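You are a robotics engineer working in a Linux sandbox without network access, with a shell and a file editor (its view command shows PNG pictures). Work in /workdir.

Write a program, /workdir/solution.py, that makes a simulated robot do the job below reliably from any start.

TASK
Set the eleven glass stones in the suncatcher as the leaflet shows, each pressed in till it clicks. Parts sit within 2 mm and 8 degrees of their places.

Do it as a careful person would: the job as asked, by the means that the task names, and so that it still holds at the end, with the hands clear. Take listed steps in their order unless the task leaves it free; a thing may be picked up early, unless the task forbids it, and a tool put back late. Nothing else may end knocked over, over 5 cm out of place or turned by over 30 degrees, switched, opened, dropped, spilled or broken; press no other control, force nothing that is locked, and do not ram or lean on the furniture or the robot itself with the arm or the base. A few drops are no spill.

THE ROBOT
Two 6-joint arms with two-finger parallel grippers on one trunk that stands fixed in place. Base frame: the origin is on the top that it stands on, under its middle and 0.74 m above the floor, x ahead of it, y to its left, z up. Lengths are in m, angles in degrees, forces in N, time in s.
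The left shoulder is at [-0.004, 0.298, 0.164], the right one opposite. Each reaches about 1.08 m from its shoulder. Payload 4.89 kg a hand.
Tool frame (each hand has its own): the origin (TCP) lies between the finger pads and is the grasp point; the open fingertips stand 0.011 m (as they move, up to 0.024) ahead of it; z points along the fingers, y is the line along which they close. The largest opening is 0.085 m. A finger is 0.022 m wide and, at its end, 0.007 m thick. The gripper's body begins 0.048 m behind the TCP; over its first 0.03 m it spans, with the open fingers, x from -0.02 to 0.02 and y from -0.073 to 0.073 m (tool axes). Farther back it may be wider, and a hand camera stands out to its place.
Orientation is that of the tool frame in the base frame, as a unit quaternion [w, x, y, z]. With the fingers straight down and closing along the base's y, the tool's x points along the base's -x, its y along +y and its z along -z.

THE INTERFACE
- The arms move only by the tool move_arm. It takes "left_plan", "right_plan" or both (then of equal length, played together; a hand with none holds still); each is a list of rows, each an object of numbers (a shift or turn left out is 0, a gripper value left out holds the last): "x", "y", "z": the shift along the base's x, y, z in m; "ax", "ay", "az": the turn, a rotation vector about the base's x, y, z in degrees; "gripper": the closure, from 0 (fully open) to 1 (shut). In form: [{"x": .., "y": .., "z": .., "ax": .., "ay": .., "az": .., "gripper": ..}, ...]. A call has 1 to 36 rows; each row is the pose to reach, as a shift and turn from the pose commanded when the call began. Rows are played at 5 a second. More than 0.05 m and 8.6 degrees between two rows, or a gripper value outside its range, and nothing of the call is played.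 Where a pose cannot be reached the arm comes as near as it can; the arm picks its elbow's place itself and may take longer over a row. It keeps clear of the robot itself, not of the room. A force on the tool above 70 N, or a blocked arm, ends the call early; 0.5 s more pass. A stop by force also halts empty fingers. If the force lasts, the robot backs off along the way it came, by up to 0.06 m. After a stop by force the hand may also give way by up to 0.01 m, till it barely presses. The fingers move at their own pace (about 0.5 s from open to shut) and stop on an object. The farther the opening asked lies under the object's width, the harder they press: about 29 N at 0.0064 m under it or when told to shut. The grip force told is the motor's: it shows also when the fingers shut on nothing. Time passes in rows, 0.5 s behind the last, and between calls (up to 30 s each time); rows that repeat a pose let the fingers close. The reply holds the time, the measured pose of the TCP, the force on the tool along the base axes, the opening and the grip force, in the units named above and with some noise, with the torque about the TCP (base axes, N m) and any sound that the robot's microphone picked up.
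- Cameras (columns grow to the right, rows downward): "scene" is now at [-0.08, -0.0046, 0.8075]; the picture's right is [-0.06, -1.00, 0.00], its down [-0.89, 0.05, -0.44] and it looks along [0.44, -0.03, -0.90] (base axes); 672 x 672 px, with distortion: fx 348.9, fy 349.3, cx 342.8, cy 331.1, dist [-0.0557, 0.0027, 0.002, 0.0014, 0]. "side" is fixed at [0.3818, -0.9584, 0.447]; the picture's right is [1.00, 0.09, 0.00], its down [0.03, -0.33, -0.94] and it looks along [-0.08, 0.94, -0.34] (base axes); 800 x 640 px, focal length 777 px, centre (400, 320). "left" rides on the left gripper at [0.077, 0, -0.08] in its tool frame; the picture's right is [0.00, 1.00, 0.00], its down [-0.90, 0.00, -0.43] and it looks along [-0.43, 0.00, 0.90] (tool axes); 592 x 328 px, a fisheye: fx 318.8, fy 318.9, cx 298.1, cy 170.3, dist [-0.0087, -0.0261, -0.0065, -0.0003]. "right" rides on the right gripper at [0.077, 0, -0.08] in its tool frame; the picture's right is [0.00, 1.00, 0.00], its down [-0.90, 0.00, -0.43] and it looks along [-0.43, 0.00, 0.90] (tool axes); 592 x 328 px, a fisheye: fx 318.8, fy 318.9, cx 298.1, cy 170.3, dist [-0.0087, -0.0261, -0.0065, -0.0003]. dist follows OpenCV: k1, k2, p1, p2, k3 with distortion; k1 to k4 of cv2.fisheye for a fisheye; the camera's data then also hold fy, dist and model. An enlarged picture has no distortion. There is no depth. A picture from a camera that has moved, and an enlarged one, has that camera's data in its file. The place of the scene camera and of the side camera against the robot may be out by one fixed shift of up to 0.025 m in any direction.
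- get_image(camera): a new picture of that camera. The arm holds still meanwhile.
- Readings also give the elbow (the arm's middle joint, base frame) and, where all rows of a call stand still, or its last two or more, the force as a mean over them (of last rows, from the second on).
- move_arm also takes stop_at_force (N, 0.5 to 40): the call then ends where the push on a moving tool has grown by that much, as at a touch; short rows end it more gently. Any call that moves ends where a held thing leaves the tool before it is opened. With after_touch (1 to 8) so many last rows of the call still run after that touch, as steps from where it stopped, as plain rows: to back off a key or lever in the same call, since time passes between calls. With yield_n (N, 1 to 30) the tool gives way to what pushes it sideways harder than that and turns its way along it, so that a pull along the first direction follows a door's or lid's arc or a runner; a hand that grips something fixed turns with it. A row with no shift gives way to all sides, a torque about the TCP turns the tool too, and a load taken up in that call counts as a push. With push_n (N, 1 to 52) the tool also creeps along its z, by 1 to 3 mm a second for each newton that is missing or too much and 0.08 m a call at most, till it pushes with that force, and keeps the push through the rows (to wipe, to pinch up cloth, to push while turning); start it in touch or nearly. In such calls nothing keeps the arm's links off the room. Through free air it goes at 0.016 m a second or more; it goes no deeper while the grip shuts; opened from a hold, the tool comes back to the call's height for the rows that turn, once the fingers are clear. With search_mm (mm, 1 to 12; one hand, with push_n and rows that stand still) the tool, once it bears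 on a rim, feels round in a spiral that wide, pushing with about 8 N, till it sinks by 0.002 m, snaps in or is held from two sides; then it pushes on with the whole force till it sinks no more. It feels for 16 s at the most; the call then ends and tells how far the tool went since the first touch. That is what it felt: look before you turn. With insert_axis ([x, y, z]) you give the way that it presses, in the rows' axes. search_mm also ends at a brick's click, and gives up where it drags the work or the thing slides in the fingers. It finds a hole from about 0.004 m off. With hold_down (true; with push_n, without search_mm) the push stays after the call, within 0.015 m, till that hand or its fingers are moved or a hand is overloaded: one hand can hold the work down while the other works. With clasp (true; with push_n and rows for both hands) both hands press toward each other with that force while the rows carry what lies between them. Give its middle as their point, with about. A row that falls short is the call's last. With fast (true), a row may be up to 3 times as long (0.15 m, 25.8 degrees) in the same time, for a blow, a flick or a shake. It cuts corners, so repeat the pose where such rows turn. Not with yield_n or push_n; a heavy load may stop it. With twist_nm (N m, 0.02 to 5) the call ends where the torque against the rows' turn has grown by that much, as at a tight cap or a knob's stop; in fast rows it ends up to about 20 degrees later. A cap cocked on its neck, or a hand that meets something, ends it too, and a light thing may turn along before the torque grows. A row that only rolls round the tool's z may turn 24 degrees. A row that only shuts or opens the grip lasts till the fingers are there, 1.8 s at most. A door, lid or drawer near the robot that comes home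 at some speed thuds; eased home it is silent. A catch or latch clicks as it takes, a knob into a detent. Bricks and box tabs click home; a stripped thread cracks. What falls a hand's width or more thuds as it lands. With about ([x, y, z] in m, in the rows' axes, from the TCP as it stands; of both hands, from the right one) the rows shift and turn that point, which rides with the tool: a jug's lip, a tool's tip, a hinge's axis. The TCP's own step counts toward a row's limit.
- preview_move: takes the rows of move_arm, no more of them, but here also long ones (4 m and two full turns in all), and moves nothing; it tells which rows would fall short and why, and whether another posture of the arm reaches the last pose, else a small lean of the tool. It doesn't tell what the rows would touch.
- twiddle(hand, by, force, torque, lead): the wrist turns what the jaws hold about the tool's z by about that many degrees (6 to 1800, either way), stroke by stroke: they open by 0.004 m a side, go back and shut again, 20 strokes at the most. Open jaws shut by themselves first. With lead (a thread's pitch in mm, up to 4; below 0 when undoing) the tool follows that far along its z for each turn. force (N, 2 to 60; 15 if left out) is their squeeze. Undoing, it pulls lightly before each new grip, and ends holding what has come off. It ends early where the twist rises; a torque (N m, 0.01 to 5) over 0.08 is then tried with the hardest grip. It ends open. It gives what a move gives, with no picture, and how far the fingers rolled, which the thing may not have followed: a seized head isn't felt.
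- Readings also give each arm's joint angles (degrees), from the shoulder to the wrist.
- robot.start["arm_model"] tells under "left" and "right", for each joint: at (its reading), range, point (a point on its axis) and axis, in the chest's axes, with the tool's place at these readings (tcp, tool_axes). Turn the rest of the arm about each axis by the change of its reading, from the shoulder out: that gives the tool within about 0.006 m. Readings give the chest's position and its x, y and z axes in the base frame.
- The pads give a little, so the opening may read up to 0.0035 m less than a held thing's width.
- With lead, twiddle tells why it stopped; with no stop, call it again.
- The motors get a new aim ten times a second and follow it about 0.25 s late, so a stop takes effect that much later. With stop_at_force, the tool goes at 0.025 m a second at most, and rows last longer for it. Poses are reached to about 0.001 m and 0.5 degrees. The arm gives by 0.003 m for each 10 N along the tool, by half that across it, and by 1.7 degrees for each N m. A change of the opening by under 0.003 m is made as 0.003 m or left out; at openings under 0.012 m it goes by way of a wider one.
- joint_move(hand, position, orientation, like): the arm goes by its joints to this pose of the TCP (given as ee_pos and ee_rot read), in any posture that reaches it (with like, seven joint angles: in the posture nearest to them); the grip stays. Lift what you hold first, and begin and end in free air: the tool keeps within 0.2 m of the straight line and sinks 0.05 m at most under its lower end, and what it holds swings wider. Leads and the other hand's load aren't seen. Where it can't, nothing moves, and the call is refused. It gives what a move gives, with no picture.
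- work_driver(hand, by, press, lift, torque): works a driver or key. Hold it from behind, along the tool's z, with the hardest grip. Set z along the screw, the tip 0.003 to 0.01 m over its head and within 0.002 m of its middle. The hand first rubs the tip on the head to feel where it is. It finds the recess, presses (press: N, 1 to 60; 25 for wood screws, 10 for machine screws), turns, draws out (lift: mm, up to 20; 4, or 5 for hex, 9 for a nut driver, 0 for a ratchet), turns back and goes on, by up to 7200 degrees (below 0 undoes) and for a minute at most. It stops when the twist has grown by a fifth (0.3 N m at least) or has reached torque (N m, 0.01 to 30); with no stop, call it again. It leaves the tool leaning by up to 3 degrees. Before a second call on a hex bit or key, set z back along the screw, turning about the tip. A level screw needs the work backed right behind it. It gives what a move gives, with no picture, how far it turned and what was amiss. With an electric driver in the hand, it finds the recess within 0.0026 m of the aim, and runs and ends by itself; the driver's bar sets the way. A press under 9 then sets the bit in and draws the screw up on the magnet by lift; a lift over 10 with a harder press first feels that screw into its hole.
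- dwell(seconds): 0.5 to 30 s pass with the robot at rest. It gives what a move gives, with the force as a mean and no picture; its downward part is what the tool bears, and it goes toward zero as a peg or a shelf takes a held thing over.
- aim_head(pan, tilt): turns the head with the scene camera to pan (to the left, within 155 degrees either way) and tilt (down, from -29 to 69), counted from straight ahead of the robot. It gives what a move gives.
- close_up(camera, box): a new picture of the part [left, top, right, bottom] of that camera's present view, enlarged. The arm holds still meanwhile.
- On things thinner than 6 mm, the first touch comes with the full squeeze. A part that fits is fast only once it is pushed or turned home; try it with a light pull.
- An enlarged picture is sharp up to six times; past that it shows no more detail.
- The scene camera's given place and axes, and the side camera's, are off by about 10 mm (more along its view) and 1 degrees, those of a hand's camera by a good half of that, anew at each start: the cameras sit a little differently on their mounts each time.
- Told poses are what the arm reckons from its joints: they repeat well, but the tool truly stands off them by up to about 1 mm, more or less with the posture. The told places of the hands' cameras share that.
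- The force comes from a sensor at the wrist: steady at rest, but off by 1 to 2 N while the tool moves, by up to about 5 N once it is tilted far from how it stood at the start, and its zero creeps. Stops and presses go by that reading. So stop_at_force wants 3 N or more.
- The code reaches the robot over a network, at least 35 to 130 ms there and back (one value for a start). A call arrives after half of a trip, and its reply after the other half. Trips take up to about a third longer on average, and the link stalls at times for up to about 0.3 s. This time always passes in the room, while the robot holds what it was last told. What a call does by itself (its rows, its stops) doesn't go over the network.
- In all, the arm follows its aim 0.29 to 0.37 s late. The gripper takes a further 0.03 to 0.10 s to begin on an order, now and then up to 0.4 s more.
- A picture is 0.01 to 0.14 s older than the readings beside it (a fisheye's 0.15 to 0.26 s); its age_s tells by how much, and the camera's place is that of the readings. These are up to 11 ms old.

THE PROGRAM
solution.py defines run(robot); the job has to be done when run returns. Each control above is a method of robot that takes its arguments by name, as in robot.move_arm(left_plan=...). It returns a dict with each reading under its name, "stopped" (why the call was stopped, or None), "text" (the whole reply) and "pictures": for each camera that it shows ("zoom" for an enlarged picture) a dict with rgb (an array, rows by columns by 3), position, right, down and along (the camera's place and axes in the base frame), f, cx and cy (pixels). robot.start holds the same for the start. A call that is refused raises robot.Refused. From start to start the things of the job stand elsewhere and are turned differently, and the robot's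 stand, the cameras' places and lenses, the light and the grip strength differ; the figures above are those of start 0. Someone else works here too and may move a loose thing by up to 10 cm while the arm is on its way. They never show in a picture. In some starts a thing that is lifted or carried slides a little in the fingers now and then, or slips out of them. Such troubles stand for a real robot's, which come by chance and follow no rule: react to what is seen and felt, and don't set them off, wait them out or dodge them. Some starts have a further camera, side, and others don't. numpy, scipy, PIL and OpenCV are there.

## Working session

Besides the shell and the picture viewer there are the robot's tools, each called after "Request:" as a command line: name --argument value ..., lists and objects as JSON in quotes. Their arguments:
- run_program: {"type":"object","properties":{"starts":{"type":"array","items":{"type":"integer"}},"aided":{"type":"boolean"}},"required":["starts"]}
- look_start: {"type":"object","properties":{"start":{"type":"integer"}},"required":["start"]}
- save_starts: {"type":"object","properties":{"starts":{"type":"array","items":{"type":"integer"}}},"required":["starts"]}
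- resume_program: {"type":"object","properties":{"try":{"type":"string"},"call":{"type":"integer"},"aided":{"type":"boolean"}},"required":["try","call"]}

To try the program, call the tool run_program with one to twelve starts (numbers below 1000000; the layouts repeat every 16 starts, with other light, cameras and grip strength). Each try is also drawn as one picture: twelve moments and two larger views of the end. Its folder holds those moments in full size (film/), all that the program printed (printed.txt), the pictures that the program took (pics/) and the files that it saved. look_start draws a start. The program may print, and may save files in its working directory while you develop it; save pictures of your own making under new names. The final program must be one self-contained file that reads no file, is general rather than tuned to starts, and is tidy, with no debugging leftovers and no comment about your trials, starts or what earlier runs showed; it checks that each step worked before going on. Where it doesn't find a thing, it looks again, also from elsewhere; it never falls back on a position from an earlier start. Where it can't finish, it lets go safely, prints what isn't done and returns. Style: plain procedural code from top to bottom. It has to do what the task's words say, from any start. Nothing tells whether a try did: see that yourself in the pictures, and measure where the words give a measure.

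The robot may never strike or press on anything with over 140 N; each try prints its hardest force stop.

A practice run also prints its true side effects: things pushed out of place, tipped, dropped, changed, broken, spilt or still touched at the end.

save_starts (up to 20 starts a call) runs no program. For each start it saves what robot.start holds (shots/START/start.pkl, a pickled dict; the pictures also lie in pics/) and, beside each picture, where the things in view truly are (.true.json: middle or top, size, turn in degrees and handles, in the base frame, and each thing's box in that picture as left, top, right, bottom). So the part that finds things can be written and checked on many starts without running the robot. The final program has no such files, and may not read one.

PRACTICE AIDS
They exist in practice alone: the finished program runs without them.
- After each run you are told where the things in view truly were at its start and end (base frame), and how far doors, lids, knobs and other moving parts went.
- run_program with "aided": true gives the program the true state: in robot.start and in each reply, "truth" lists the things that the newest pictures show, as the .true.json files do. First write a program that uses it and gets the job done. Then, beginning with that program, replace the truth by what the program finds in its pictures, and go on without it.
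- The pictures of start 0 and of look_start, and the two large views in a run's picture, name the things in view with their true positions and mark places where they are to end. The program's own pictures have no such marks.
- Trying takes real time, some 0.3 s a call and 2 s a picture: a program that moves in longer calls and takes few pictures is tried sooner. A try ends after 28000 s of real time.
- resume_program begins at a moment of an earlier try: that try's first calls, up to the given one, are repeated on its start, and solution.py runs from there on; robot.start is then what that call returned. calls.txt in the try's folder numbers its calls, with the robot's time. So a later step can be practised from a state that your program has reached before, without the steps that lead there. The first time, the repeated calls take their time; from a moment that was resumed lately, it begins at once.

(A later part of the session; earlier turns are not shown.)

Request:
run_program --starts '[0]' --aided true

```text
start 0: the program ran to its end; ended at 3 s after 13 calls; force stops 0; side effects: none; picture: runs/002_start0/film.png
truly, at the start (base frame, m): suncatcher frame middle [0.311, 0.131, 0.003], turned 33.0 degrees; large round stone middle [0.42, -0.109, 0.014], turned -78.0 degrees; oval stone middle [0.453, -0.303, 0.008], turned -64.0 degrees; oval stone middle [0.263, -0.313, 0.016], turned -162.0 degrees; oval stone middle [0.311, -0.144, 0.016], turned 54.0 degrees; oval stone middle [0.226, -0.086, 0.016], turned -154.0 degrees; oval stone middle [0.353, -0.28, 0.016], turned -140.0 degrees; small round stone middle [0.339, -0.206, 0.016], turned -32.0 degrees; small round stone middle [0.459, -0.209, 0.008], turned 89.0 degrees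; small round stone middle [0.365, -0.141, 0.016], turned -168.0 degrees; small round stone middle [0.255, -0.255, 0.016], turned -99.0 degrees; small round stone middle [0.438, -0.177, 0.008], turned 82.0 degrees; leaflet middle [0.578, 0.035, 0.133], turned -92.0 degrees; teal t-shirt middle [0.38, -0.437, 0.032], its own corners (two of the hem, then the upper outer ends) [[0.385, -0.516, 0.001], [0.376, -0.444, 0.001], [0.478, -0.387, 0.001], [0.303, -0.492, 0.001]], the middle of its top edge [0.402, -0.353, 0.005], 20% lying open; window handle middle [0.729, -0.243, 0.587], turned to 0.0 degrees (shut 0.0, open 90.0)
truly, at the end (base frame, m): suncatcher frame middle [0.311, 0.131, 0.003], turned 33.0 degrees; large round stone middle [0.42, -0.109, 0.014], turned -78.0 degrees; oval stone middle [0.453, -0.303, 0.008], turned -64.0 degrees; oval stone middle [0.263, -0.313, 0.016], turned -162.0 degrees; oval stone middle [0.311, -0.144, 0.016], turned 54.0 degrees; oval stone middle [0.226, -0.086, 0.016], turned -154.0 degrees; oval stone middle [0.353, -0.28, 0.016], turned -140.0 degrees; small round stone middle [0.339, -0.206, 0.016], turned -32.0 degrees; small round stone middle [0.459, -0.209, 0.008], turned 89.0 degrees; small round stone middle [0.365, -0.141, 0.016], turned -168.0 degrees; small round stone middle [0.255, -0.255, 0.016], turned -99.0 degrees; small round stone middle [0.438, -0.177, 0.008], turned 82.0 degrees; teal t-shirt middle [0.38, -0.437, 0.032], its own corners (two of the hem, then the upper outer ends) [[0.385, -0.516, 0.001], [0.376, -0.444, 0.001], [0.478, -0.387, 0.001], [0.303, -0.492, 0.001]], the middle of its top edge [0.402, -0.353, 0.005], 20% lying open; leaflet middle [0.578, 0.035, 0.133], turned -92.0 degrees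; window handle middle [0.729, -0.243, 0.587], turned to 0.0 degrees (shut 0.0, open 90.0)
truly, parts that move: window handle turns from 0 (shut) to 90 (open) degrees: 0 at the start, 0 to 0 on the way, 0 at the end
3357]), 'f': 4783.4, 'cx': 246.2, 'cy': 104.6, 'age_s': 0.092, 'rgb': (640, 800, 3)}
a zoom {'position': array([ 0.3818, -0.9584,  0.447 ]), 'right': array([0.9961, 0.088 , 0.    ]), 'down': array([ 0.0296, -0.3344, -0.942 ]), 'along': array([-0.0829,  0.9383, -0.3357]), 'f': 4783.4, 'cx': -246.2, 'cy': -480.0, 'age_s': 0.076, 'rgb': (640, 800, 3)}
a zoom {'position': array([ 0.3818, -0.9584,  0.447 ]), 'right': array([0.9961, 0.088 , 0.    ]), 'down': array([ 0.0296, -0.3344, -0.942 ]), 'along': array([-0.0829,  0.9383, -0.3357]), 'f': 4783.4, 'cx': 492.3, 'cy': -418.5, 'age_s': 0.07, 'rgb': (640, 800, 3)}
a zoom {'position': array([0.4838, 0.0075, 0.4145]), 'right': array([-2.e-03,  1.e+00,  4.e-04]), 'down': array([0.9029, 0.0016, 0.4298]), 'along': array([ 0.4298,  0.0013, -0.9029]), 'f': 269.2, 'cx': 247.6, 'cy': 320.0, 'age_s': 0.217, 'rgb': (592, 592, 3)}
0.84 times; it has an f, cx and cy of its own
t: 2.6
left_ee_pos: [0.3208, 0.1286, 0.3343]
left_ee_rot: [0.002, 0.0, 1.0, -0.001]
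left_ft_force: [0.2, 0.1, 0.4]
left_ft_torque: [0.0, 0.01, 0.0]
left_grip_width: 0.0852
left_grip_force: 0.1
left_joint angles: [28.1, -17.2, 0.0, 106.3, 89.3, 90.0, 28.2]
left_elbow: [-0.0543, 0.4732, 0.57]
right_ee_pos: [0.5502, -0.4892, 0.3217]
right_ee_rot: [0.0, -0.001, 1.0, 0.0]
right_ft_force: [0.0, -0.3, -0.1]
right_ft_torque: [0.04, 0.01, 0.01]
right_grip_width: 0.0852
right_grip_force: 0.0
right_joint angles: [-23.8, -2.0, 0.0, 95.6, 93.6, 90.0, -23.8]
right_elbow: [0.0501, -0.4079, 0.5891]
left joints allow a turn about the tool's z of: [200.0, -140.0]
chest position: [0.0002, -0.0, 0.1642]
chest axes: [[1.0, 0.0001, 0.0], [-0.0001, 1.0, 0.0], [0.0, 0.0, 1.0]]
head pan, tilt: [-3.3, 63.7]
dict_keys(['stopped', 'text', 't', 'left_ee_pos', 'left_ee_rot', 'left_ft_force', 'left_ft_torque', 'left_grip_width', 'left_grip_force', 'left_joint angles', 'left_elbow', 'right_ee_pos', 'right_ee_rot', 'right_ft_force', 'right_ft_torque', 'right_grip_width', 'right_grip_force', 'right_joint angles', 'right_elbow', "left joints allow a turn about the tool's z of", 'chest position', 'chest axes', 'head pan, tilt', 'truth', 'pictures'])
g left {'position': array([0.2437, 0.1276, 0.4142]), 'right': array([-0.0026,  1.    , -0.0014]), 'down': array([0.9016, 0.0029, 0.4326]), 'along': array([ 0.4326, -0.    , -0.9016]), 'f': 318.8, 'cx': 298.1, 'cy': 170.3, 'fy': 318.9, 'dist': array([-0.0087, -0.0261, -0.0065, -0.0003]), 'model': 'fisheye', 'age_s': 0.23, 'rgb': (328, 592, 3)}
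```

```bash
cd /workdir; ls -R runs/002_start0; cat runs/002_start0/calls.txt; cat runs/002_start0/printed.txt | cut -c1-400 | head -30
```

```text
runs/002_start0:
calls.txt
film
film.png
pics
printed.txt
solution.py

runs/002_start0/film:
00_0s.png
01_0s.png
02_0s.png
03_0s.png
04_0s.png
05_0s.png
06_3s.png
07_3s.png
08_3s.png
09_3s.png
10_3s.png
11_3s.png

runs/002_start0/pics:
000_left.json
000_left.png
000_right.json
000_right.png
000_scene.json
000_scene.png
000_side.json
000_side.png
001_zoom.json
001_zoom.png
002_zoom.json
002_zoom.png
003_zoom.json
003_zoom.png
004_zoom.json
004_zoom.png
005_zoom.json
005_zoom.png
006_zoom.json
006_zoom.png
007_zoom.json
007_zoom.png
008_zoom.json
008_zoom.png
009_zoom.json
009_zoom.png
010_zoom.json
010_zoom.png
011_zoom.json
011_zoom.png
013_left.json
013_left.png
1 0.1 s close_up
2 0.1 s close_up
3 0.2 s close_up
4 0.3 s close_up
5 0.3 s close_up
6 0.4 s close_up
7 0.5 s close_up
8 0.5 s close_up
9 0.6 s close_up
10 0.6 s close_up
11 0.7 s close_up
12 2.6 s move_arm
13 2.6 s get_image
dict_keys(['stopped', 'text', 't', 'left_ee_pos', 'left_ee_rot', 'left_ft_force', 'left_ft_torque', 'left_grip_width', 'left_grip_force', 'left_joint angles', 'left_elbow', 'right_ee_pos', 'right_ee_rot', 'right_ft_force', 'right_ft_torque', 'right_grip_width', 'right_grip_force', 'right_joint angles', 'right_elbow', 'chest position', 'chest axes', 'head pan, tilt', 'truth', 'pictures', 'arm_model
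a zoom {'position': array([-0.08  , -0.0046,  0.8075]), 'right': array([-0.0571, -0.9984,  0.    ]), 'down': array([-0.8947,  0.0512, -0.4437]), 'along': array([ 0.443 , -0.0253, -0.8962]), 'f': 1235.5, 'cx': 484.1, 'cy': 747.5, 'age_s': 0.044, 'rgb': (672, 672, 3)}
3.54 times; it has an f, cx and cy of its own
dict_keys(['stopped', 'text', '3.54 times; it has an f, cx and cy of its own', 'truth', 'pictures'])
a zoom {'position': array([-0.08  , -0.0046,  0.8075]), 'right': array([-0.0571, -0.9984,  0.    ]), 'down': array([-0.8947,  0.0512, -0.4437]), 'along': array([ 0.443 , -0.0254, -0.8962]), 'f': 2524.1, 'cx': 911.4, 'cy': 1356.6, 'age_s': 0.028, 'rgb': (672, 672, 3)}
a zoom {'position': array([-0.08  , -0.0046,  0.8075]), 'right': array([-0.0571, -0.9984,  0.    ]), 'down': array([-0.8947,  0.0512, -0.4437]), 'along': array([ 0.443 , -0.0253, -0.8962]), 'f': 2427.4, 'cx': 303.6, 'cy': 1312.5, 'age_s': 0.031, 'rgb': (672, 672, 3)}
a zoom {'position': array([-0.08  , -0.0046,  0.8075]), 'right': array([-0.0571, -0.9984,  0.    ]), 'down': array([-0.8947,  0.0512, -0.4437]), 'along': array([ 0.443 , -0.0253, -0.8962]), 'f': 2552.8, 'cx': 912.8, 'cy': 917.7, 'age_s': 0.025, 'rgb': (672, 672, 3)}
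a zoom {'position': array([-0.08  , -0.0046,  0.8075]), 'right': array([-0.0571, -0.9984,  0.    ]), 'down': array([-0.8947,  0.0512, -0.4437]), 'along': array([ 0.443 , -0.0253, -0.8962]), 'f': 2449.0, 'cx': 302.9, 'cy': 890.7, 'age_s': 0.019, 'rgb': (672, 672, 3)}
a zoom {'position': array([-0.08  , -0.0046,  0.8075]), 'right': array([-0.0571, -0.9984,  0.    ]), 'down': array([-0.8947,  0.0512, -0.4437]), 'along': array([ 0.443 , -0.0253, -0.8962]), 'f': 2730.5, 'cx': 850.1, 'cy': 325.9, 'age_s': 0.012, 'rgb': (672, 672, 3)}
a zoom {'position': array([-0.08  , -0.0046,  0.8075]), 'right': array([-0.0571, -0.9984,  0.    ]), 'down': array([-0.8947,  0.0512, -0.4437]), 'along': array([ 0.443 , -0.0253, -0.8962]), 'f': 2022.2, 'cx': -12.7, 'cy': 430.8, 'age_s': 0.039, 'rgb': (672, 672, 3)}
a zoom {'position': array([ 0.3818, -0.9584,  0.447 ]), 'right': array([0.9961, 0.088 , 0.    ]), 'down': array([ 0.0296, -0.3344, -0.942 ]), 'along': array([-0.0829,  0.9383, -0.3357]), 'f': 4783.4, 'cx': 246.2, 'cy': 104.6, 'age_s': 0.092, 'rgb': (640, 800, 3)}
a zoom {'position': array([ 0.3818, -0.9584,  0.447 ]), 'right': array([0.9961, 0.088 , 0.    ]), 'down': array([ 0.0296, -0.3344, -0.942 ]), 'along': array([-0.0829,  0.9383, -0.3357]), 'f': 4783.4, 'cx': -246.2, 'cy': -480.0, 'age_s': 0.076, 'rgb': (640, 800, 3)}
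a zoom {'position': array([ 0.3818, -0.9584,  0.447 ]), 'right': array([0.9961, 0.088 , 0.    ]), 'down': array([ 0.0296, -0.3344, -0.942 ]), 'along': array([-0.0829,  0.9383, -0.3357]), 'f': 4783.4, 'cx': 492.3, 'cy': -418.5, 'age_s': 0.07, 'rgb': (640, 800, 3)}
a zoom {'position': array([0.4838, 0.0075, 0.4145]), 'right': array([-2.e-03,  1.e+00,  4.e-04]), 'down': array([0.9029, 0.0016, 0.4298]), 'along': array([ 0.4298,  0.0013, -0.9029]), 'f': 269.2, 'cx': 247.6, 'cy': 320.0, 'age_s': 0.217, 'rgb': (592, 592, 3)}
0.84 times; it has an f, cx and cy of its own
t: 2.6
left_ee_pos: [0.3208, 0.1286, 0.3343]
left_ee_rot: [0.002, 0.0, 1.0, -0.001]
left_ft_force: [0.2, 0.1, 0.4]
left_ft_torque: [0.0, 0.01, 0.0]
left_grip_width: 0.0852
left_grip_force: 0.1
left_joint angles: [28.1, -17.2, 0.0, 106.3, 89.3, 90.0, 28.2]
left_elbow: [-0.0543, 0.4732, 0.57]
right_ee_pos: [0.5502, -0.4892, 0.3217]
right_ee_rot: [0.0, -0.001, 1.0, 0.0]
right_ft_force: [0.0, -0.3, -0.1]
right_ft_torque: [0.04, 0.01, 0.01]
right_grip_width: 0.0852
right_grip_force: 0.0
```

View /workdir/runs/002_start0/film.png

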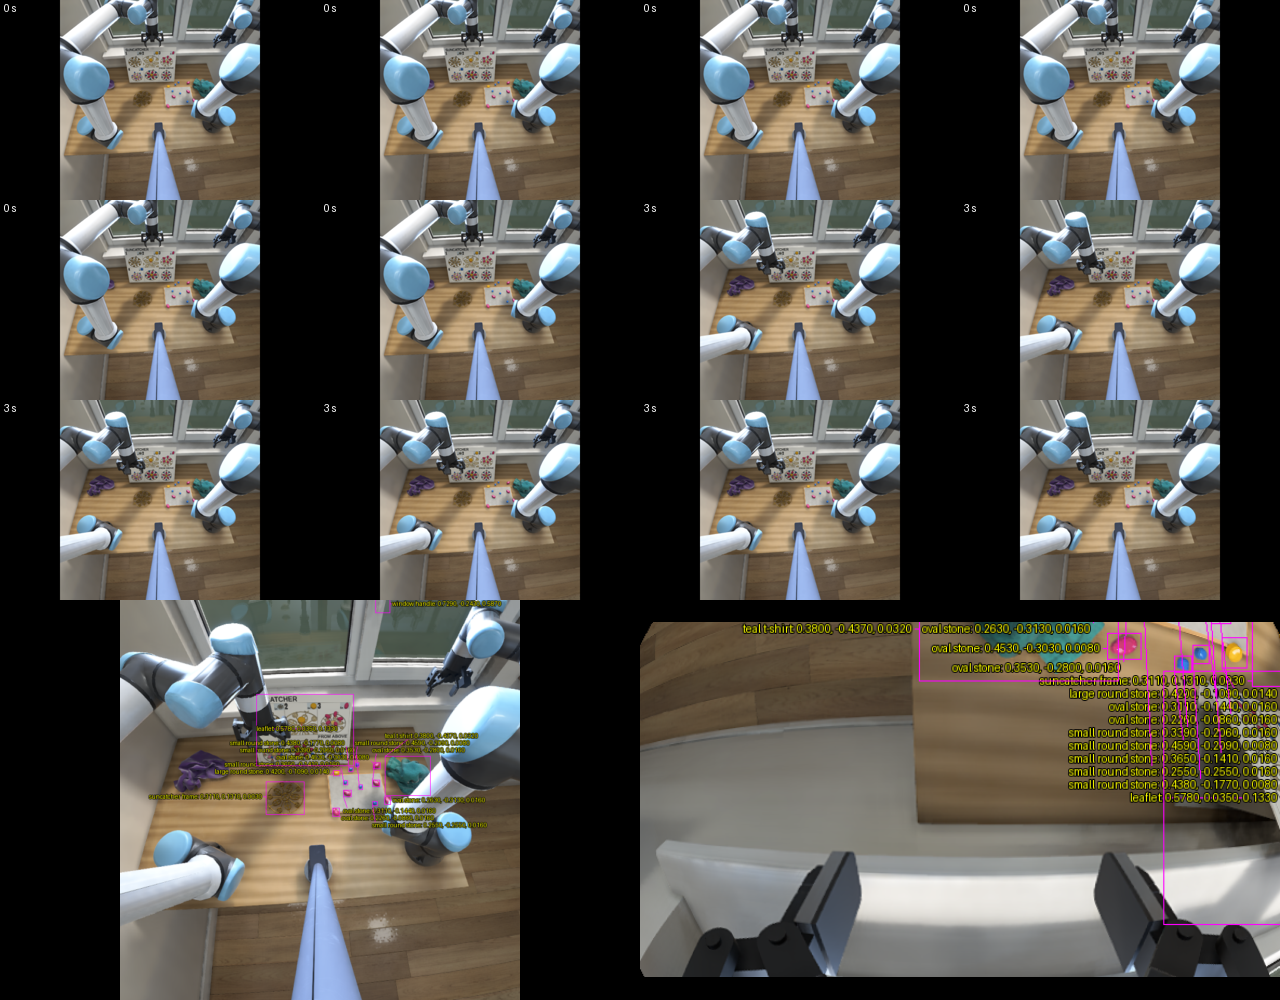

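```bash
cd /workdir; cat > tmp/tile.py <<'E'
import sys,cv2,numpy as np
# tile.py out cols width files...
out,cols,w=sys.argv[1],int(sys.argv[2]),int(sys.argv[3])
ims=[cv2.imread(f) for f in sys.argv[4:]]
ims=[cv2.resize(i,(w,int(i.shape[0]*w/i.shape[1])),interpolation=cv2.INTER_AREA if w<i.shape[1] else cv2.INTER_CUBIC) for i in ims]
for i,f in zip(ims,sys.argv[4:]): cv2.putText(i,f.split('/')[-1][:-4],(4,14),0,0.5,(0,255,255),1)
h=max(i.shape[0] for i in ims)
ims=[np.pad(i,((0,h-i.shape[0]),(0,0),(0,0))) for i in ims]
while len(ims)%cols: ims.append(ims[0]*0)
cv2.imwrite(out,np.vstack([np.hstack(ims[r:r+cols]) for r in range(0,len(ims),cols)]))
E
P=runs/002_start0/pics; python3 tmp/tile.py tmp/a.png 2 672 $P/00[2-5]_zoom.png;  python3 tmp/tile.py tmp/b.png 3 660 $P/00[6-9]_zoom.png $P/010_zoom.png $P/013_left.png
```

```text
(no output)
```

View /workdir/tmp/a.png

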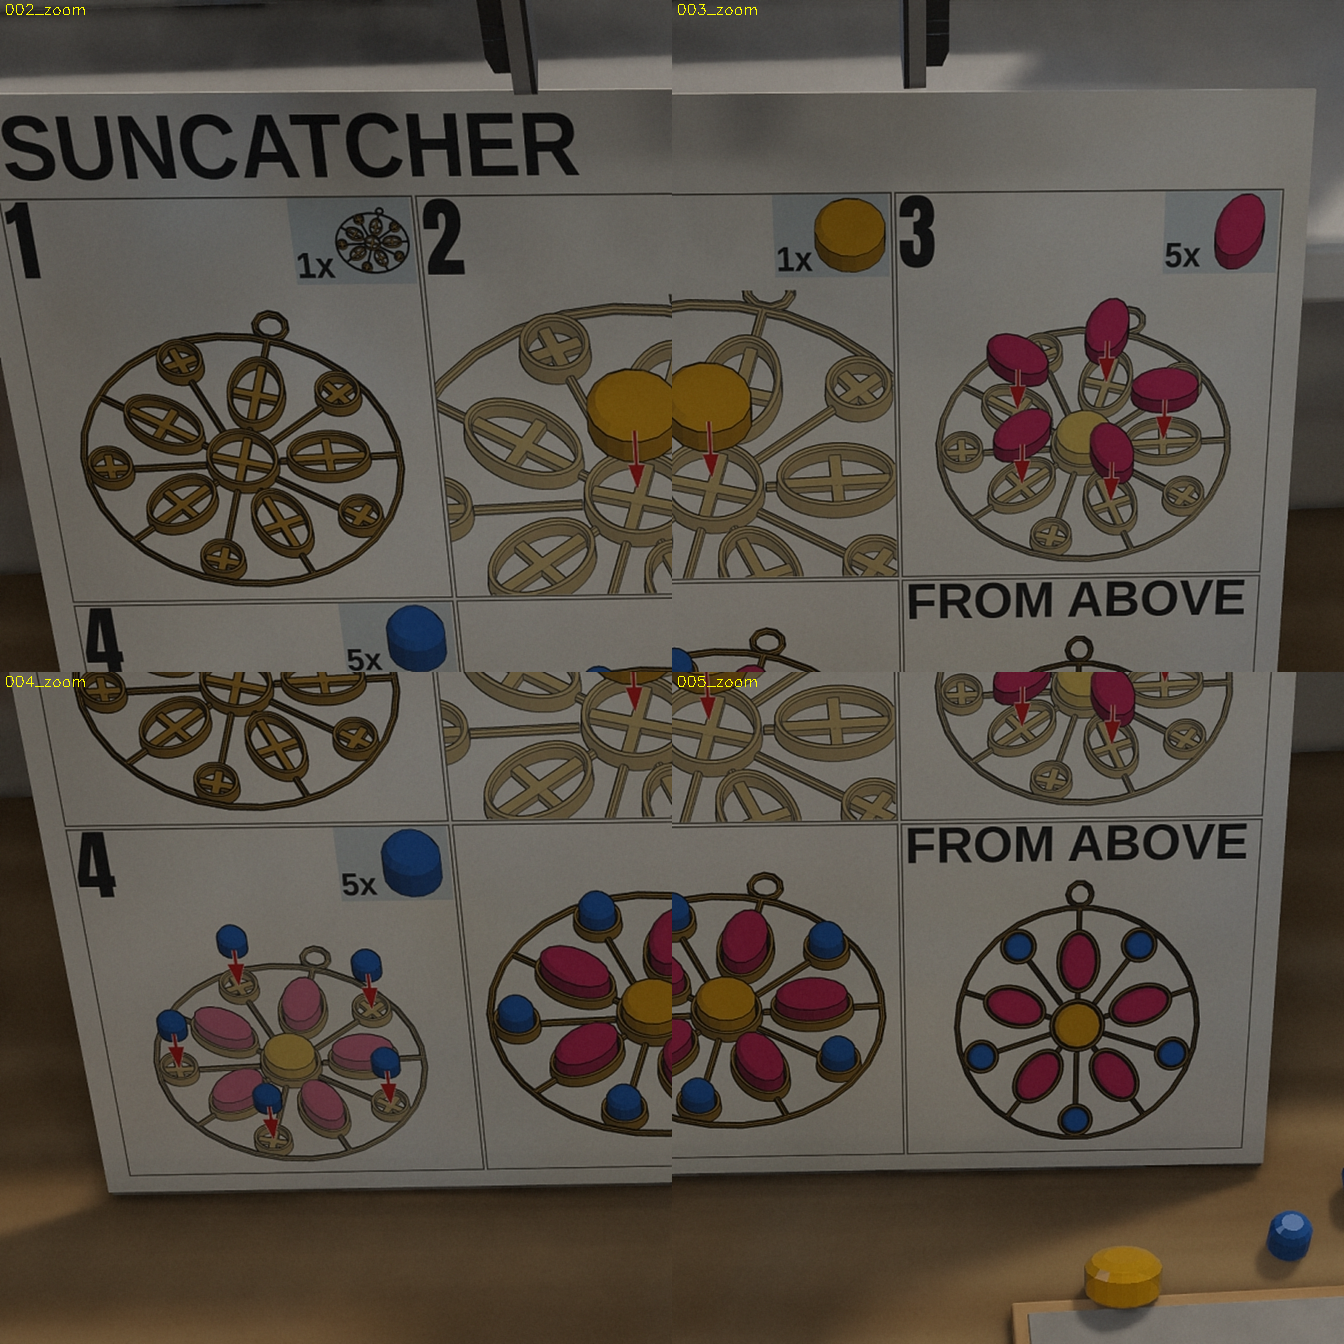

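View /workdir/tmp/b.png

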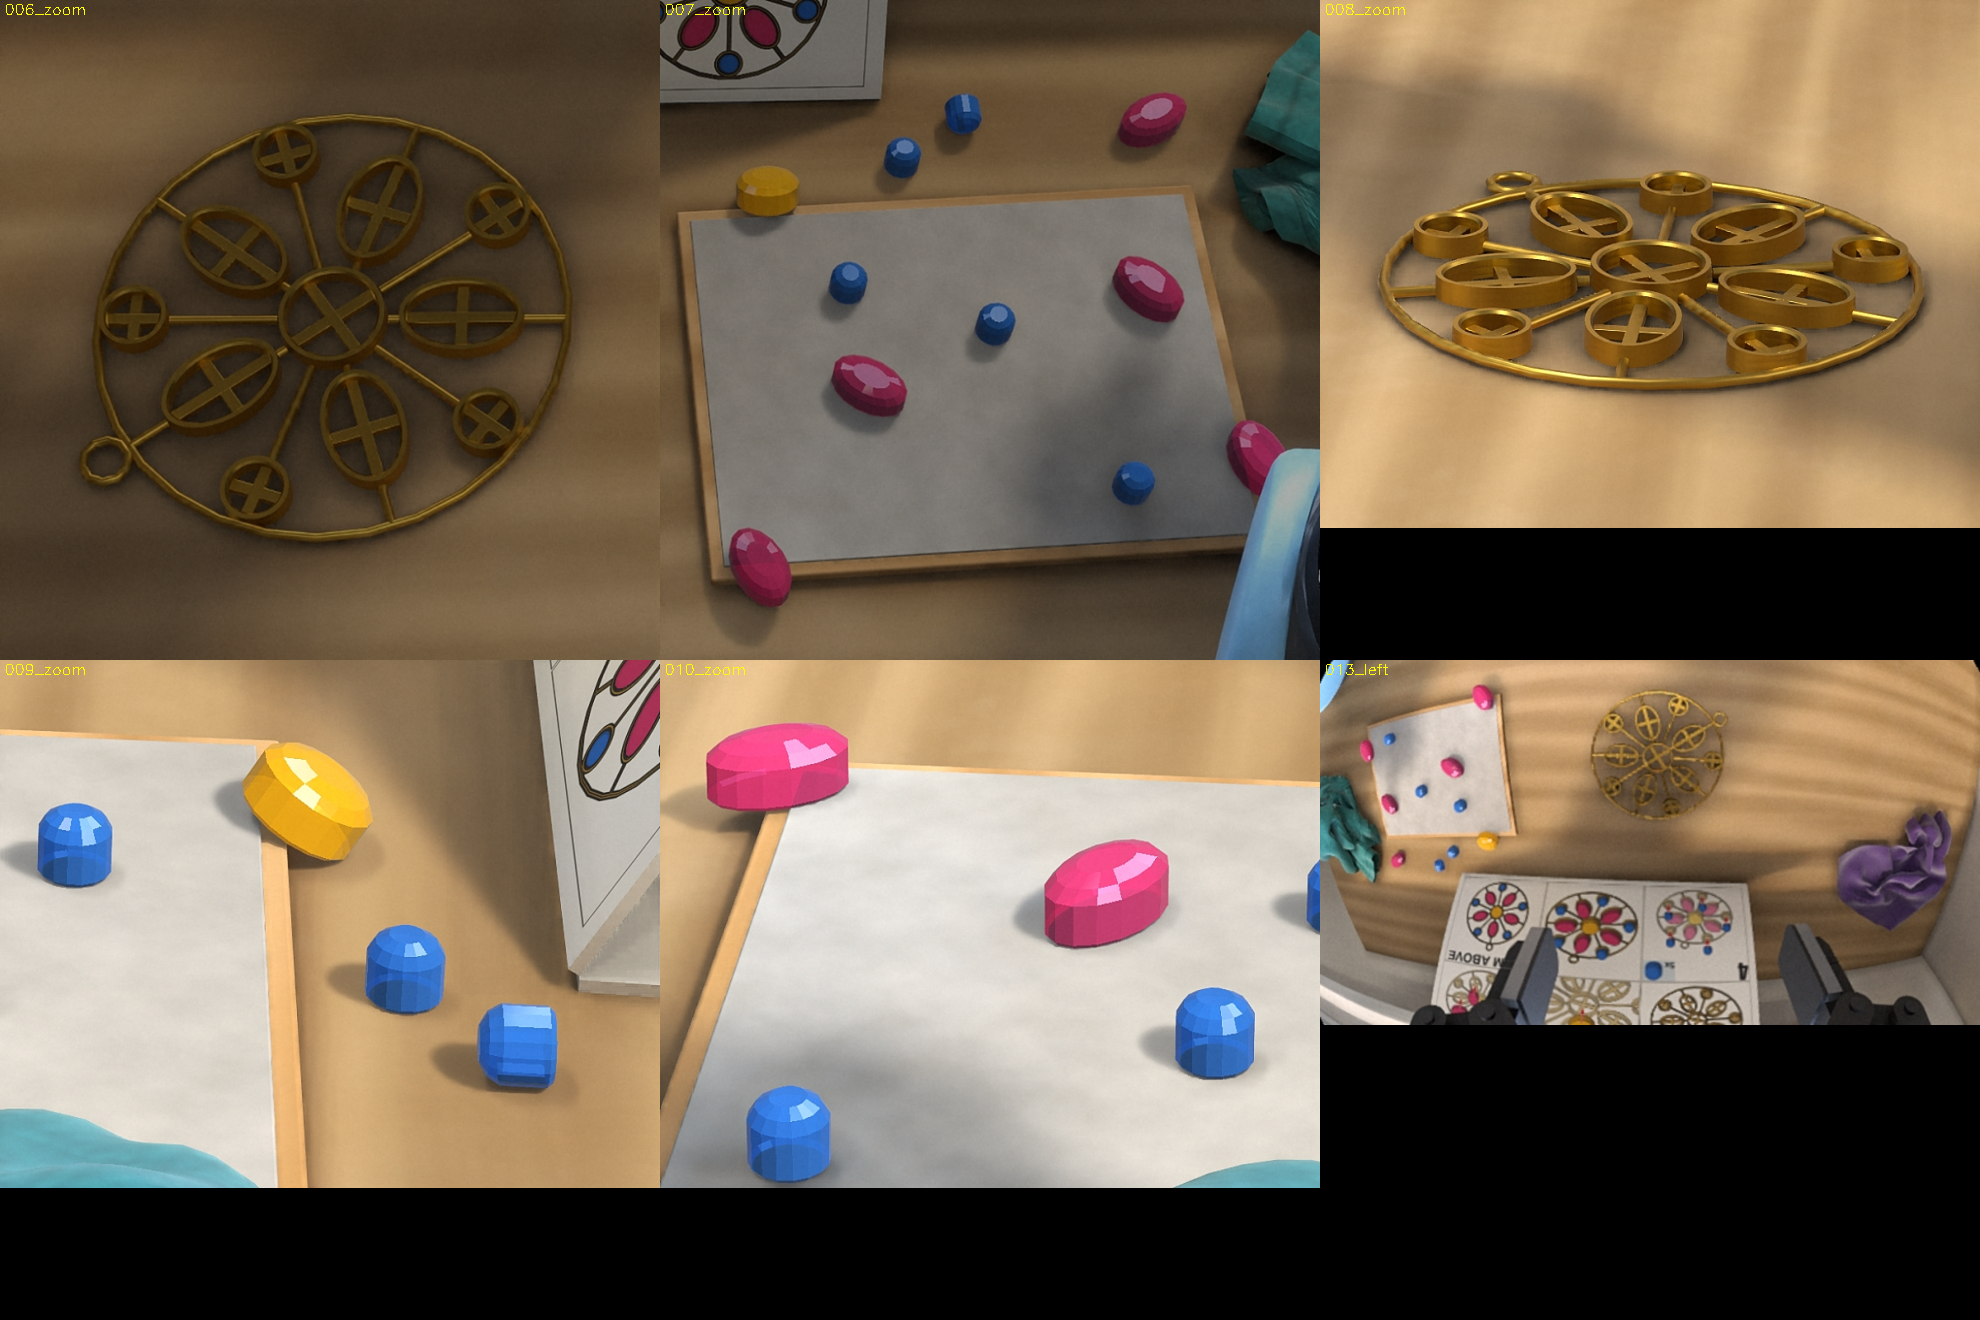

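```bash
cd /workdir; cat > tmp/mount.py <<'E'
import pickle, numpy as np, cv2
from scipy.spatial.transform import Rotation as Ro
np.set_printoptions(precision=4,suppress=True,linewidth=200)
ims=[]
for s in range(16):
    d=pickle.load(open(f'shots/{s}/start.pkl','rb'))
    for h in ['left']:
        p=d['pictures'][h]; q=d[h+'_ee_rot']; R=Ro.from_quat(q[1:]+q[:1]).as_matrix()
        print(s,h,R.T@(p['position']-d[h+'_ee_pos']),R.T@p['along'],R.T@p['right'],p['f'],p['cx'],p['cy'],p['rgb'].shape,p.get('model'),d['pictures']['scene']['position'],d['pictures']['scene']['f'],d['pictures']['scene']['rgb'].shape)
    ims.append(d['pictures']['left']['rgb'])
m=np.vstack([np.hstack(ims[r*4:r*4+4]) for r in range(4)])
cv2.imwrite('tmp/a.png',cv2.resize(m[...,::-1],None,fx=.8,fy=.8,interpolation=cv2.INTER_AREA))
E
python3 tmp/mount.py
```

```text
0 left [ 0.0771 -0.0011 -0.0803] [-0.4298  0.0013  0.9029] [ 0.002   1.     -0.0005] 318.8 298.1 170.3 (328, 592, 3) fisheye [-0.08   -0.0046  0.8075] 348.9 (672, 672, 3)
1 left [ 0.0763 -0.001  -0.0802] [-0.4306 -0.0024  0.9026] [-0.0003  1.      0.0024] 318.8 298.1 170.3 (328, 592, 3) fisheye [-0.0811  0.0056  0.8068] 393.0 (672, 672, 3)
2 left [ 0.0779  0.0012 -0.0797] [-0.4307  0.0003  0.9025] [ 0.0001  1.     -0.0003] 318.8 298.1 170.3 (328, 592, 3) fisheye [-0.0896  0.0007  0.8008] 360.3 (672, 672, 3)
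3 left [ 0.0781 -0.0002 -0.08  ] [-0.4324 -0.0001  0.9017] [-0.0003  1.      0.    ] 318.8 298.1 170.3 (328, 592, 3) fisheye [-0.0784  0.0042  0.8086] 322.6 (672, 672, 3)
4 left [ 0.0758  0.     -0.0801] [-0.4291 -0.0001  0.9032] [0.0003 1.     0.0002] 318.8 298.1 170.3 (328, 592, 3) fisheye [-0.0798  0.0036  0.8077] 340.8 (672, 672, 3)
5 left [ 0.0777  0.0004 -0.08  ] [-0.4314 -0.001   0.9022] [0.0002 1.     0.0012] 318.8 298.1 170.3 (328, 592, 3) fisheye [-0.0847 -0.0221  0.8062] 344.5 (672, 672, 3)
6 left [ 0.0767  0.0007 -0.0802] [-0.4286  0.001   0.9035] [ 0.0012  1.     -0.0004] 318.8 298.1 170.3 (328, 592, 3) fisheye [-0.0781  0.0197  0.8108] 317.4 (672, 672, 3)
7 left [ 0.0761  0.0002 -0.0798] [-0.4305 -0.0011  0.9026] [0.0001 1.     0.0012] 318.8 298.1 170.3 (328, 592, 3) fisheye [-0.0835 -0.0104  0.8053] 394.3 (672, 672, 3)
8 left [ 0.0757 -0.001  -0.0798] [-0.4308  0.0004  0.9024] [ 0.0006  1.     -0.0001] 318.8 298.1 170.3 (328, 592, 3) fisheye [-0.0732 -0.0023  0.8129] 362.5 (672, 672, 3)
9 left [ 0.0784  0.0004 -0.0799] [-0.4317 -0.0004  0.902 ] [-0.0008  1.      0.0001] 318.8 298.1 170.3 (328, 592, 3) fisheye [-0.0815 -0.0159  0.8075] 316.9 (672, 672, 3)
10 left [ 0.0783 -0.0001 -0.0799] [-0.4307 -0.0001  0.9024] [-0.0005  1.     -0.0002] 318.8 298.1 170.3 (328, 592, 3) fisheye [-0.0756 -0.0017  0.8109] 339.4 (672, 672, 3)
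11 left [ 0.0782 -0.0007 -0.0796] [-0.4318 -0.0025  0.902 ] [-0.0029  1.      0.0014] 318.8 298.1 170.3 (328, 592, 3) fisheye [-0.0809 -0.0174  0.8081] 388.6 (672, 672, 3)
12 left [ 0.0767 -0.0012 -0.0799] [-0.4298  0.001   0.903 ] [-0.0001  1.     -0.0012] 318.8 298.1 170.3 (328, 592, 3) fisheye [-0.0905 -0.0163  0.8015] 388.9 (672, 672, 3)
13 left [ 0.076   0.0009 -0.0799] [-0.4306 -0.0002  0.9025] [0.0005 1.     0.0005] 318.8 298.1 170.3 (328, 592, 3) fisheye [-0.0857 -0.0056  0.8035] 359.4 (672, 672, 3)
14 left [ 0.0763  0.0005 -0.0801] [-0.4306 -0.0009  0.9025] [-0.0012  1.      0.0004] 318.8 298.1 170.3 (328, 592, 3) fisheye [-0.091  -0.0145  0.8008] 334.0 (672, 672, 3)
15 left [ 0.0784  0.0003 -0.0798] [-0.4319 -0.0011  0.9019] [0.0012 1.     0.0018] 318.8 298.1 170.3 (328, 592, 3) fisheye [-0.0799  0.0143  0.8084] 336.4 (672, 672, 3)
```

View /workdir/tmp/a.png

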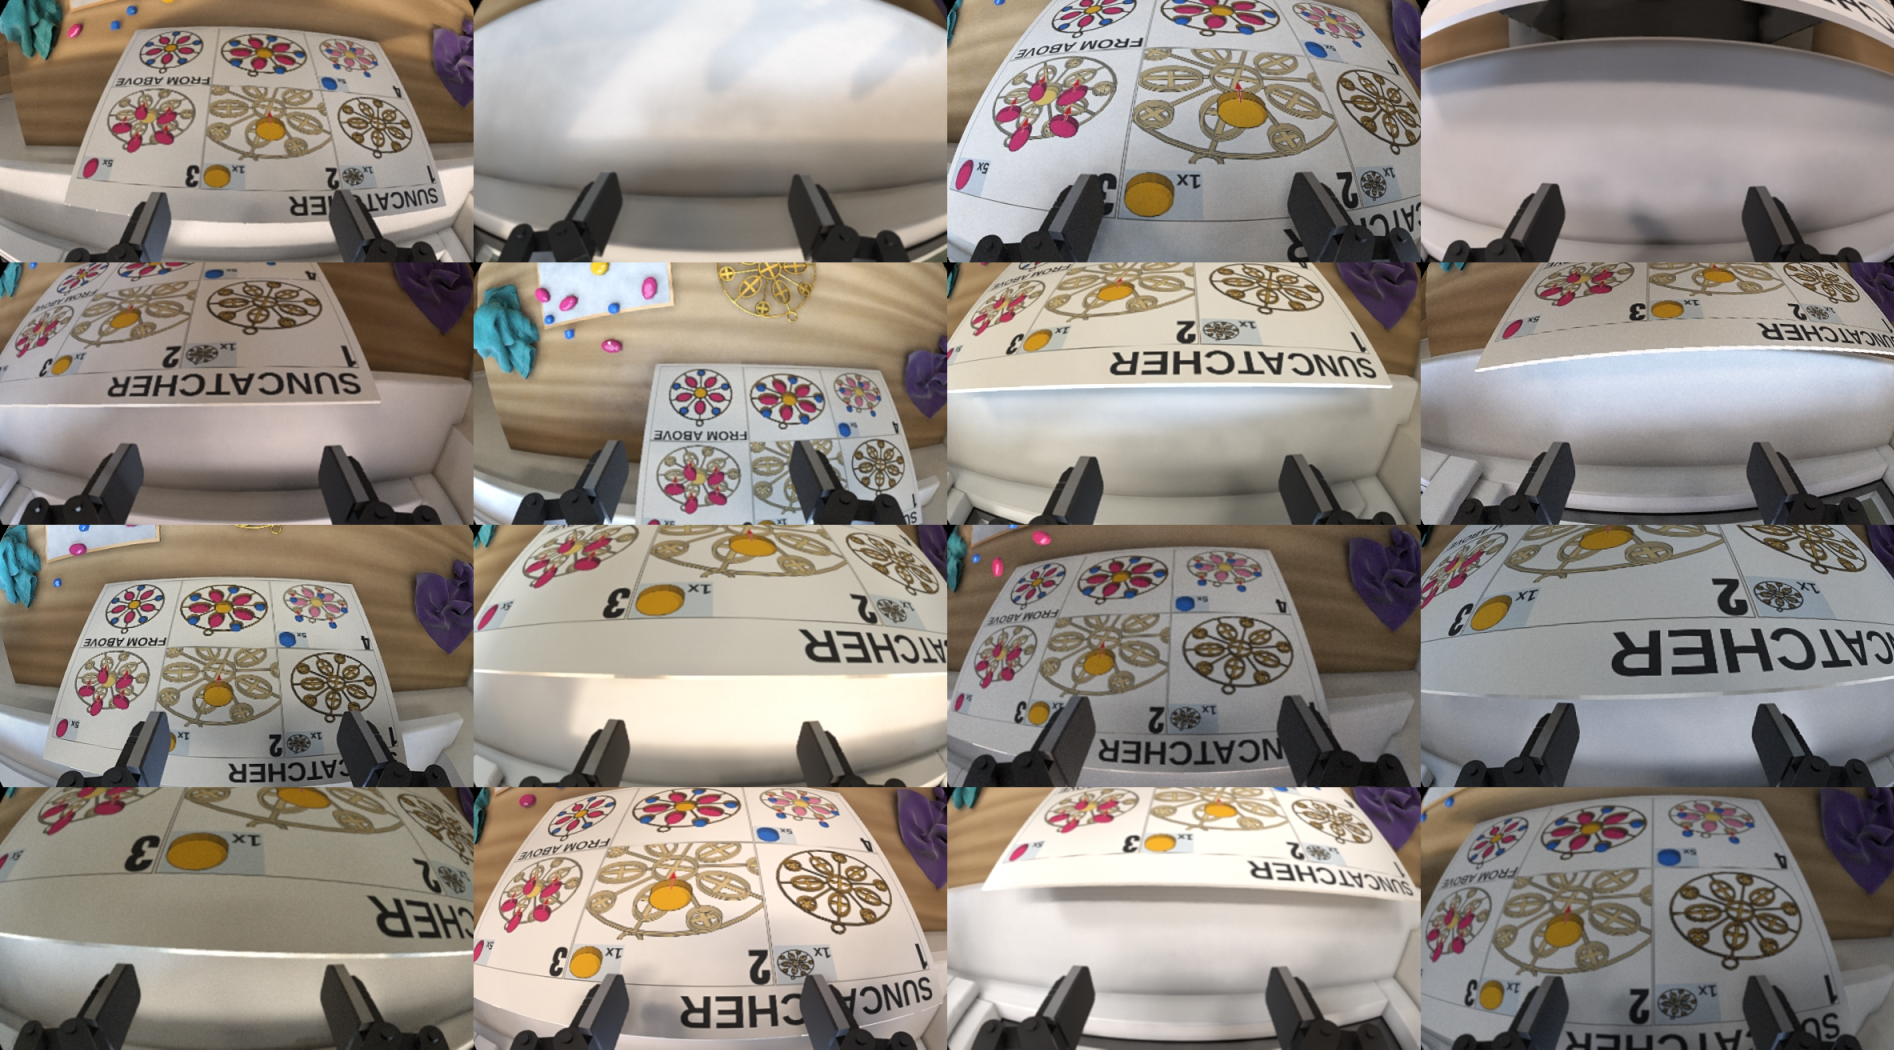

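```bash
cd /workdir; mkdir -p dev; cat > dev/base.py <<'E'
import numpy as np, cv2, pickle, time
from scipy.spatial.transform import Rotation as Ro
np.set_printoptions(precision=4,suppress=True,linewidth=200)
S={}
DOWN=np.diag([-1.,1,-1])
def Rz(a): return Ro.from_euler('z',a,degrees=True).as_matrix()
def Ry(a): return Ro.from_euler('y',a,degrees=True).as_matrix()
def Rx(a): return Ro.from_euler('x',a,degrees=True).as_matrix()
def tool(yaw,tilt=0): return Rz(yaw)@Ry(tilt)@DOWN
def note(r):
    if 'left_ee_pos' in r: S['r']=r
    return r
def pose(h='left'):
    r=S['r']; q=r[h+'_ee_rot']
    return np.array(r[h+'_ee_pos']),Ro.from_quat(list(q[1:])+[q[0]]).as_matrix()
def rows(p,R,h='left',step=0.04,astep=8,hold=1,grip=None):
    p0,R0=pose(h); d=np.array(p)-p0; w=Ro.from_matrix(R@R0.T).as_rotvec(degrees=True)
    n=int(max(1,np.ceil(np.linalg.norm(d)/step),np.ceil(np.linalg.norm(w)/astep)))
    out=[dict(zip(['x','y','z','ax','ay','az'],map(float,np.r_[d,w]*min(1,i/n)))) for i in range(1,n+1+hold)]
    if grip is not None:
        for o in out:o['gripper']=grip
    return out
def go(p,R=None,h='left',step=0.04,hold=1,grip=None,**k):
    if R is None: R=pose(h)[1]
    r=note(S['robot'].move_arm(**{h+'_plan':rows(p,R,h,step,hold=hold,grip=grip)},**k))
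    p1,R1=pose(h)
    print('go',np.array(p),'err mm',(p1-p)*1000,'deg',Ro.from_matrix(R1@R.T).as_rotvec(degrees=True).round(2),'F',r[h+'_ft_force'],'w',r[h+'_grip_width'],r[h+'_grip_force'],r['stopped'],r['text'].split('\n')[0] if not r['text'].startswith('t:') else '',[l for l in r['text'].split('\n') if 'sound' in l or 'click' in l])
    return r
def grip(g,h='left'):
    r=note(S['robot'].move_arm(**{h+'_plan':[{'gripper':g}]})); print('grip',g,r[h+'_grip_width'],r[h+'_grip_force'],r[h+'_ft_force']); return r
def pix(P,h='left'):
    p,R=pose(h); c=R.T@(np.array(P)-p)-[0.077,0,-0.08]
    v=np.array([c[1],-0.9025*c[0]-0.4307*c[2],-0.4307*c[0]+0.9025*c[2]])
    th=np.arctan2(np.hypot(*v[:2]),v[2]); return np.array([298.1,170.3])+318.8*th*v[:2]/np.hypot(*v[:2]),np.linalg.norm(v)
def zoom(P,rad,h='left'):
    u,d=pix(P,h); s=318.8*rad/d
    b=[max(0,u[0]-s),max(0,u[1]-s),min(592,u[0]+s),min(328,u[1]+s)]
    r=S['robot'].close_up(camera=h,box=[int(x) for x in b]); p=r['pictures']['zoom']
    tp,tR=pose(h)
    print('zoom',[int(x) for x in b],p['f'],p['cx'],p['cy'],p['rgb'].shape,'mount',tR.T@(p['position']-tp),tR.T@p['along'])
    S.setdefault('log',[]).append(dict(pic=p,tp=tp,tR=tR,r={k:v for k,v in S['r'].items() if k!='pictures'},truth=r.get('truth'),P=P))
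    return p
def dump(): pickle.dump(S.get('log'),open('log.pkl','wb'))
def truth(name):
    t=S['robot'].start['truth']; t=t['things'] if isinstance(t,dict) else t
    return [x for x in t if name in x['name']]
E
cat > dev/e1.py <<'E'
def run(robot):
    S['robot']=robot; note(robot.start)
    print(type(robot.start['truth']))
    for h in ['left','right']:
        p,R=pose(h); go([p[0],p[1],0.36],h=h)
    go([0.3,-0.62,0.36],tool(-30),h='right')
    go([0.05,-0.8,0.36],tool(-80),h='right')
    go([-0.15,-0.75,0.36],tool(-120),h='right')
    print(S['r']['text'])
    F=np.array(truth('frame')[0]['centre'])
    go([F[0],F[1],0.36],tool(0))
    robot.get_image(camera='scene'); robot.get_image(camera='side')
    for yaw,z,tilt in [(0,0.2,0),(0,0.12,0),(-60,0.12,0),(-120,0.12,0),(-180,0.12,0),(-90,0.07,0),(60,0.12,0),(0,0.05,0),(0,0.1,25)]:
        R=tool(yaw,tilt); a=R@np.array([-0.4307,0,0.9025]); c=R@np.array([0.077,0,-0.08])
        cz=z+c[2]; cp=F-a*(cz/-a[2]); p=cp-c; p[2]=z
        if abs(yaw-S.get('yaw',0))>100: go(pose()[0],tool((yaw+S['yaw'])/2))
        S['yaw']=yaw
        go(p,R,hold=2); zoom(F,0.095); zoom(F,0.03)
    go([F[0],F[1],0.15],tool(0))
    for g in [0.2,0.4,0.5,0.6,0.7,0.8,0.9,1.0]:
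        grip(g)
        if g in (0.5,0.8,1.0): zoom(pose()[0]-[0,0,0.01],0.035); robot.close_up(camera='side',box=[330,100,530,300])
    grip(0)
    go([0.2,-0.15,0.15],tool(-90)); robot.get_image(camera='left');robot.get_image(camera='side')
    robot.aim_head(pan=-90,tilt=40); robot.get_image(camera='scene')
    robot.aim_head(pan=90,tilt=40); robot.get_image(camera='scene')
    dump()
E
cat dev/base.py dev/e1.py > solution.py
```

```text
(no output)
```

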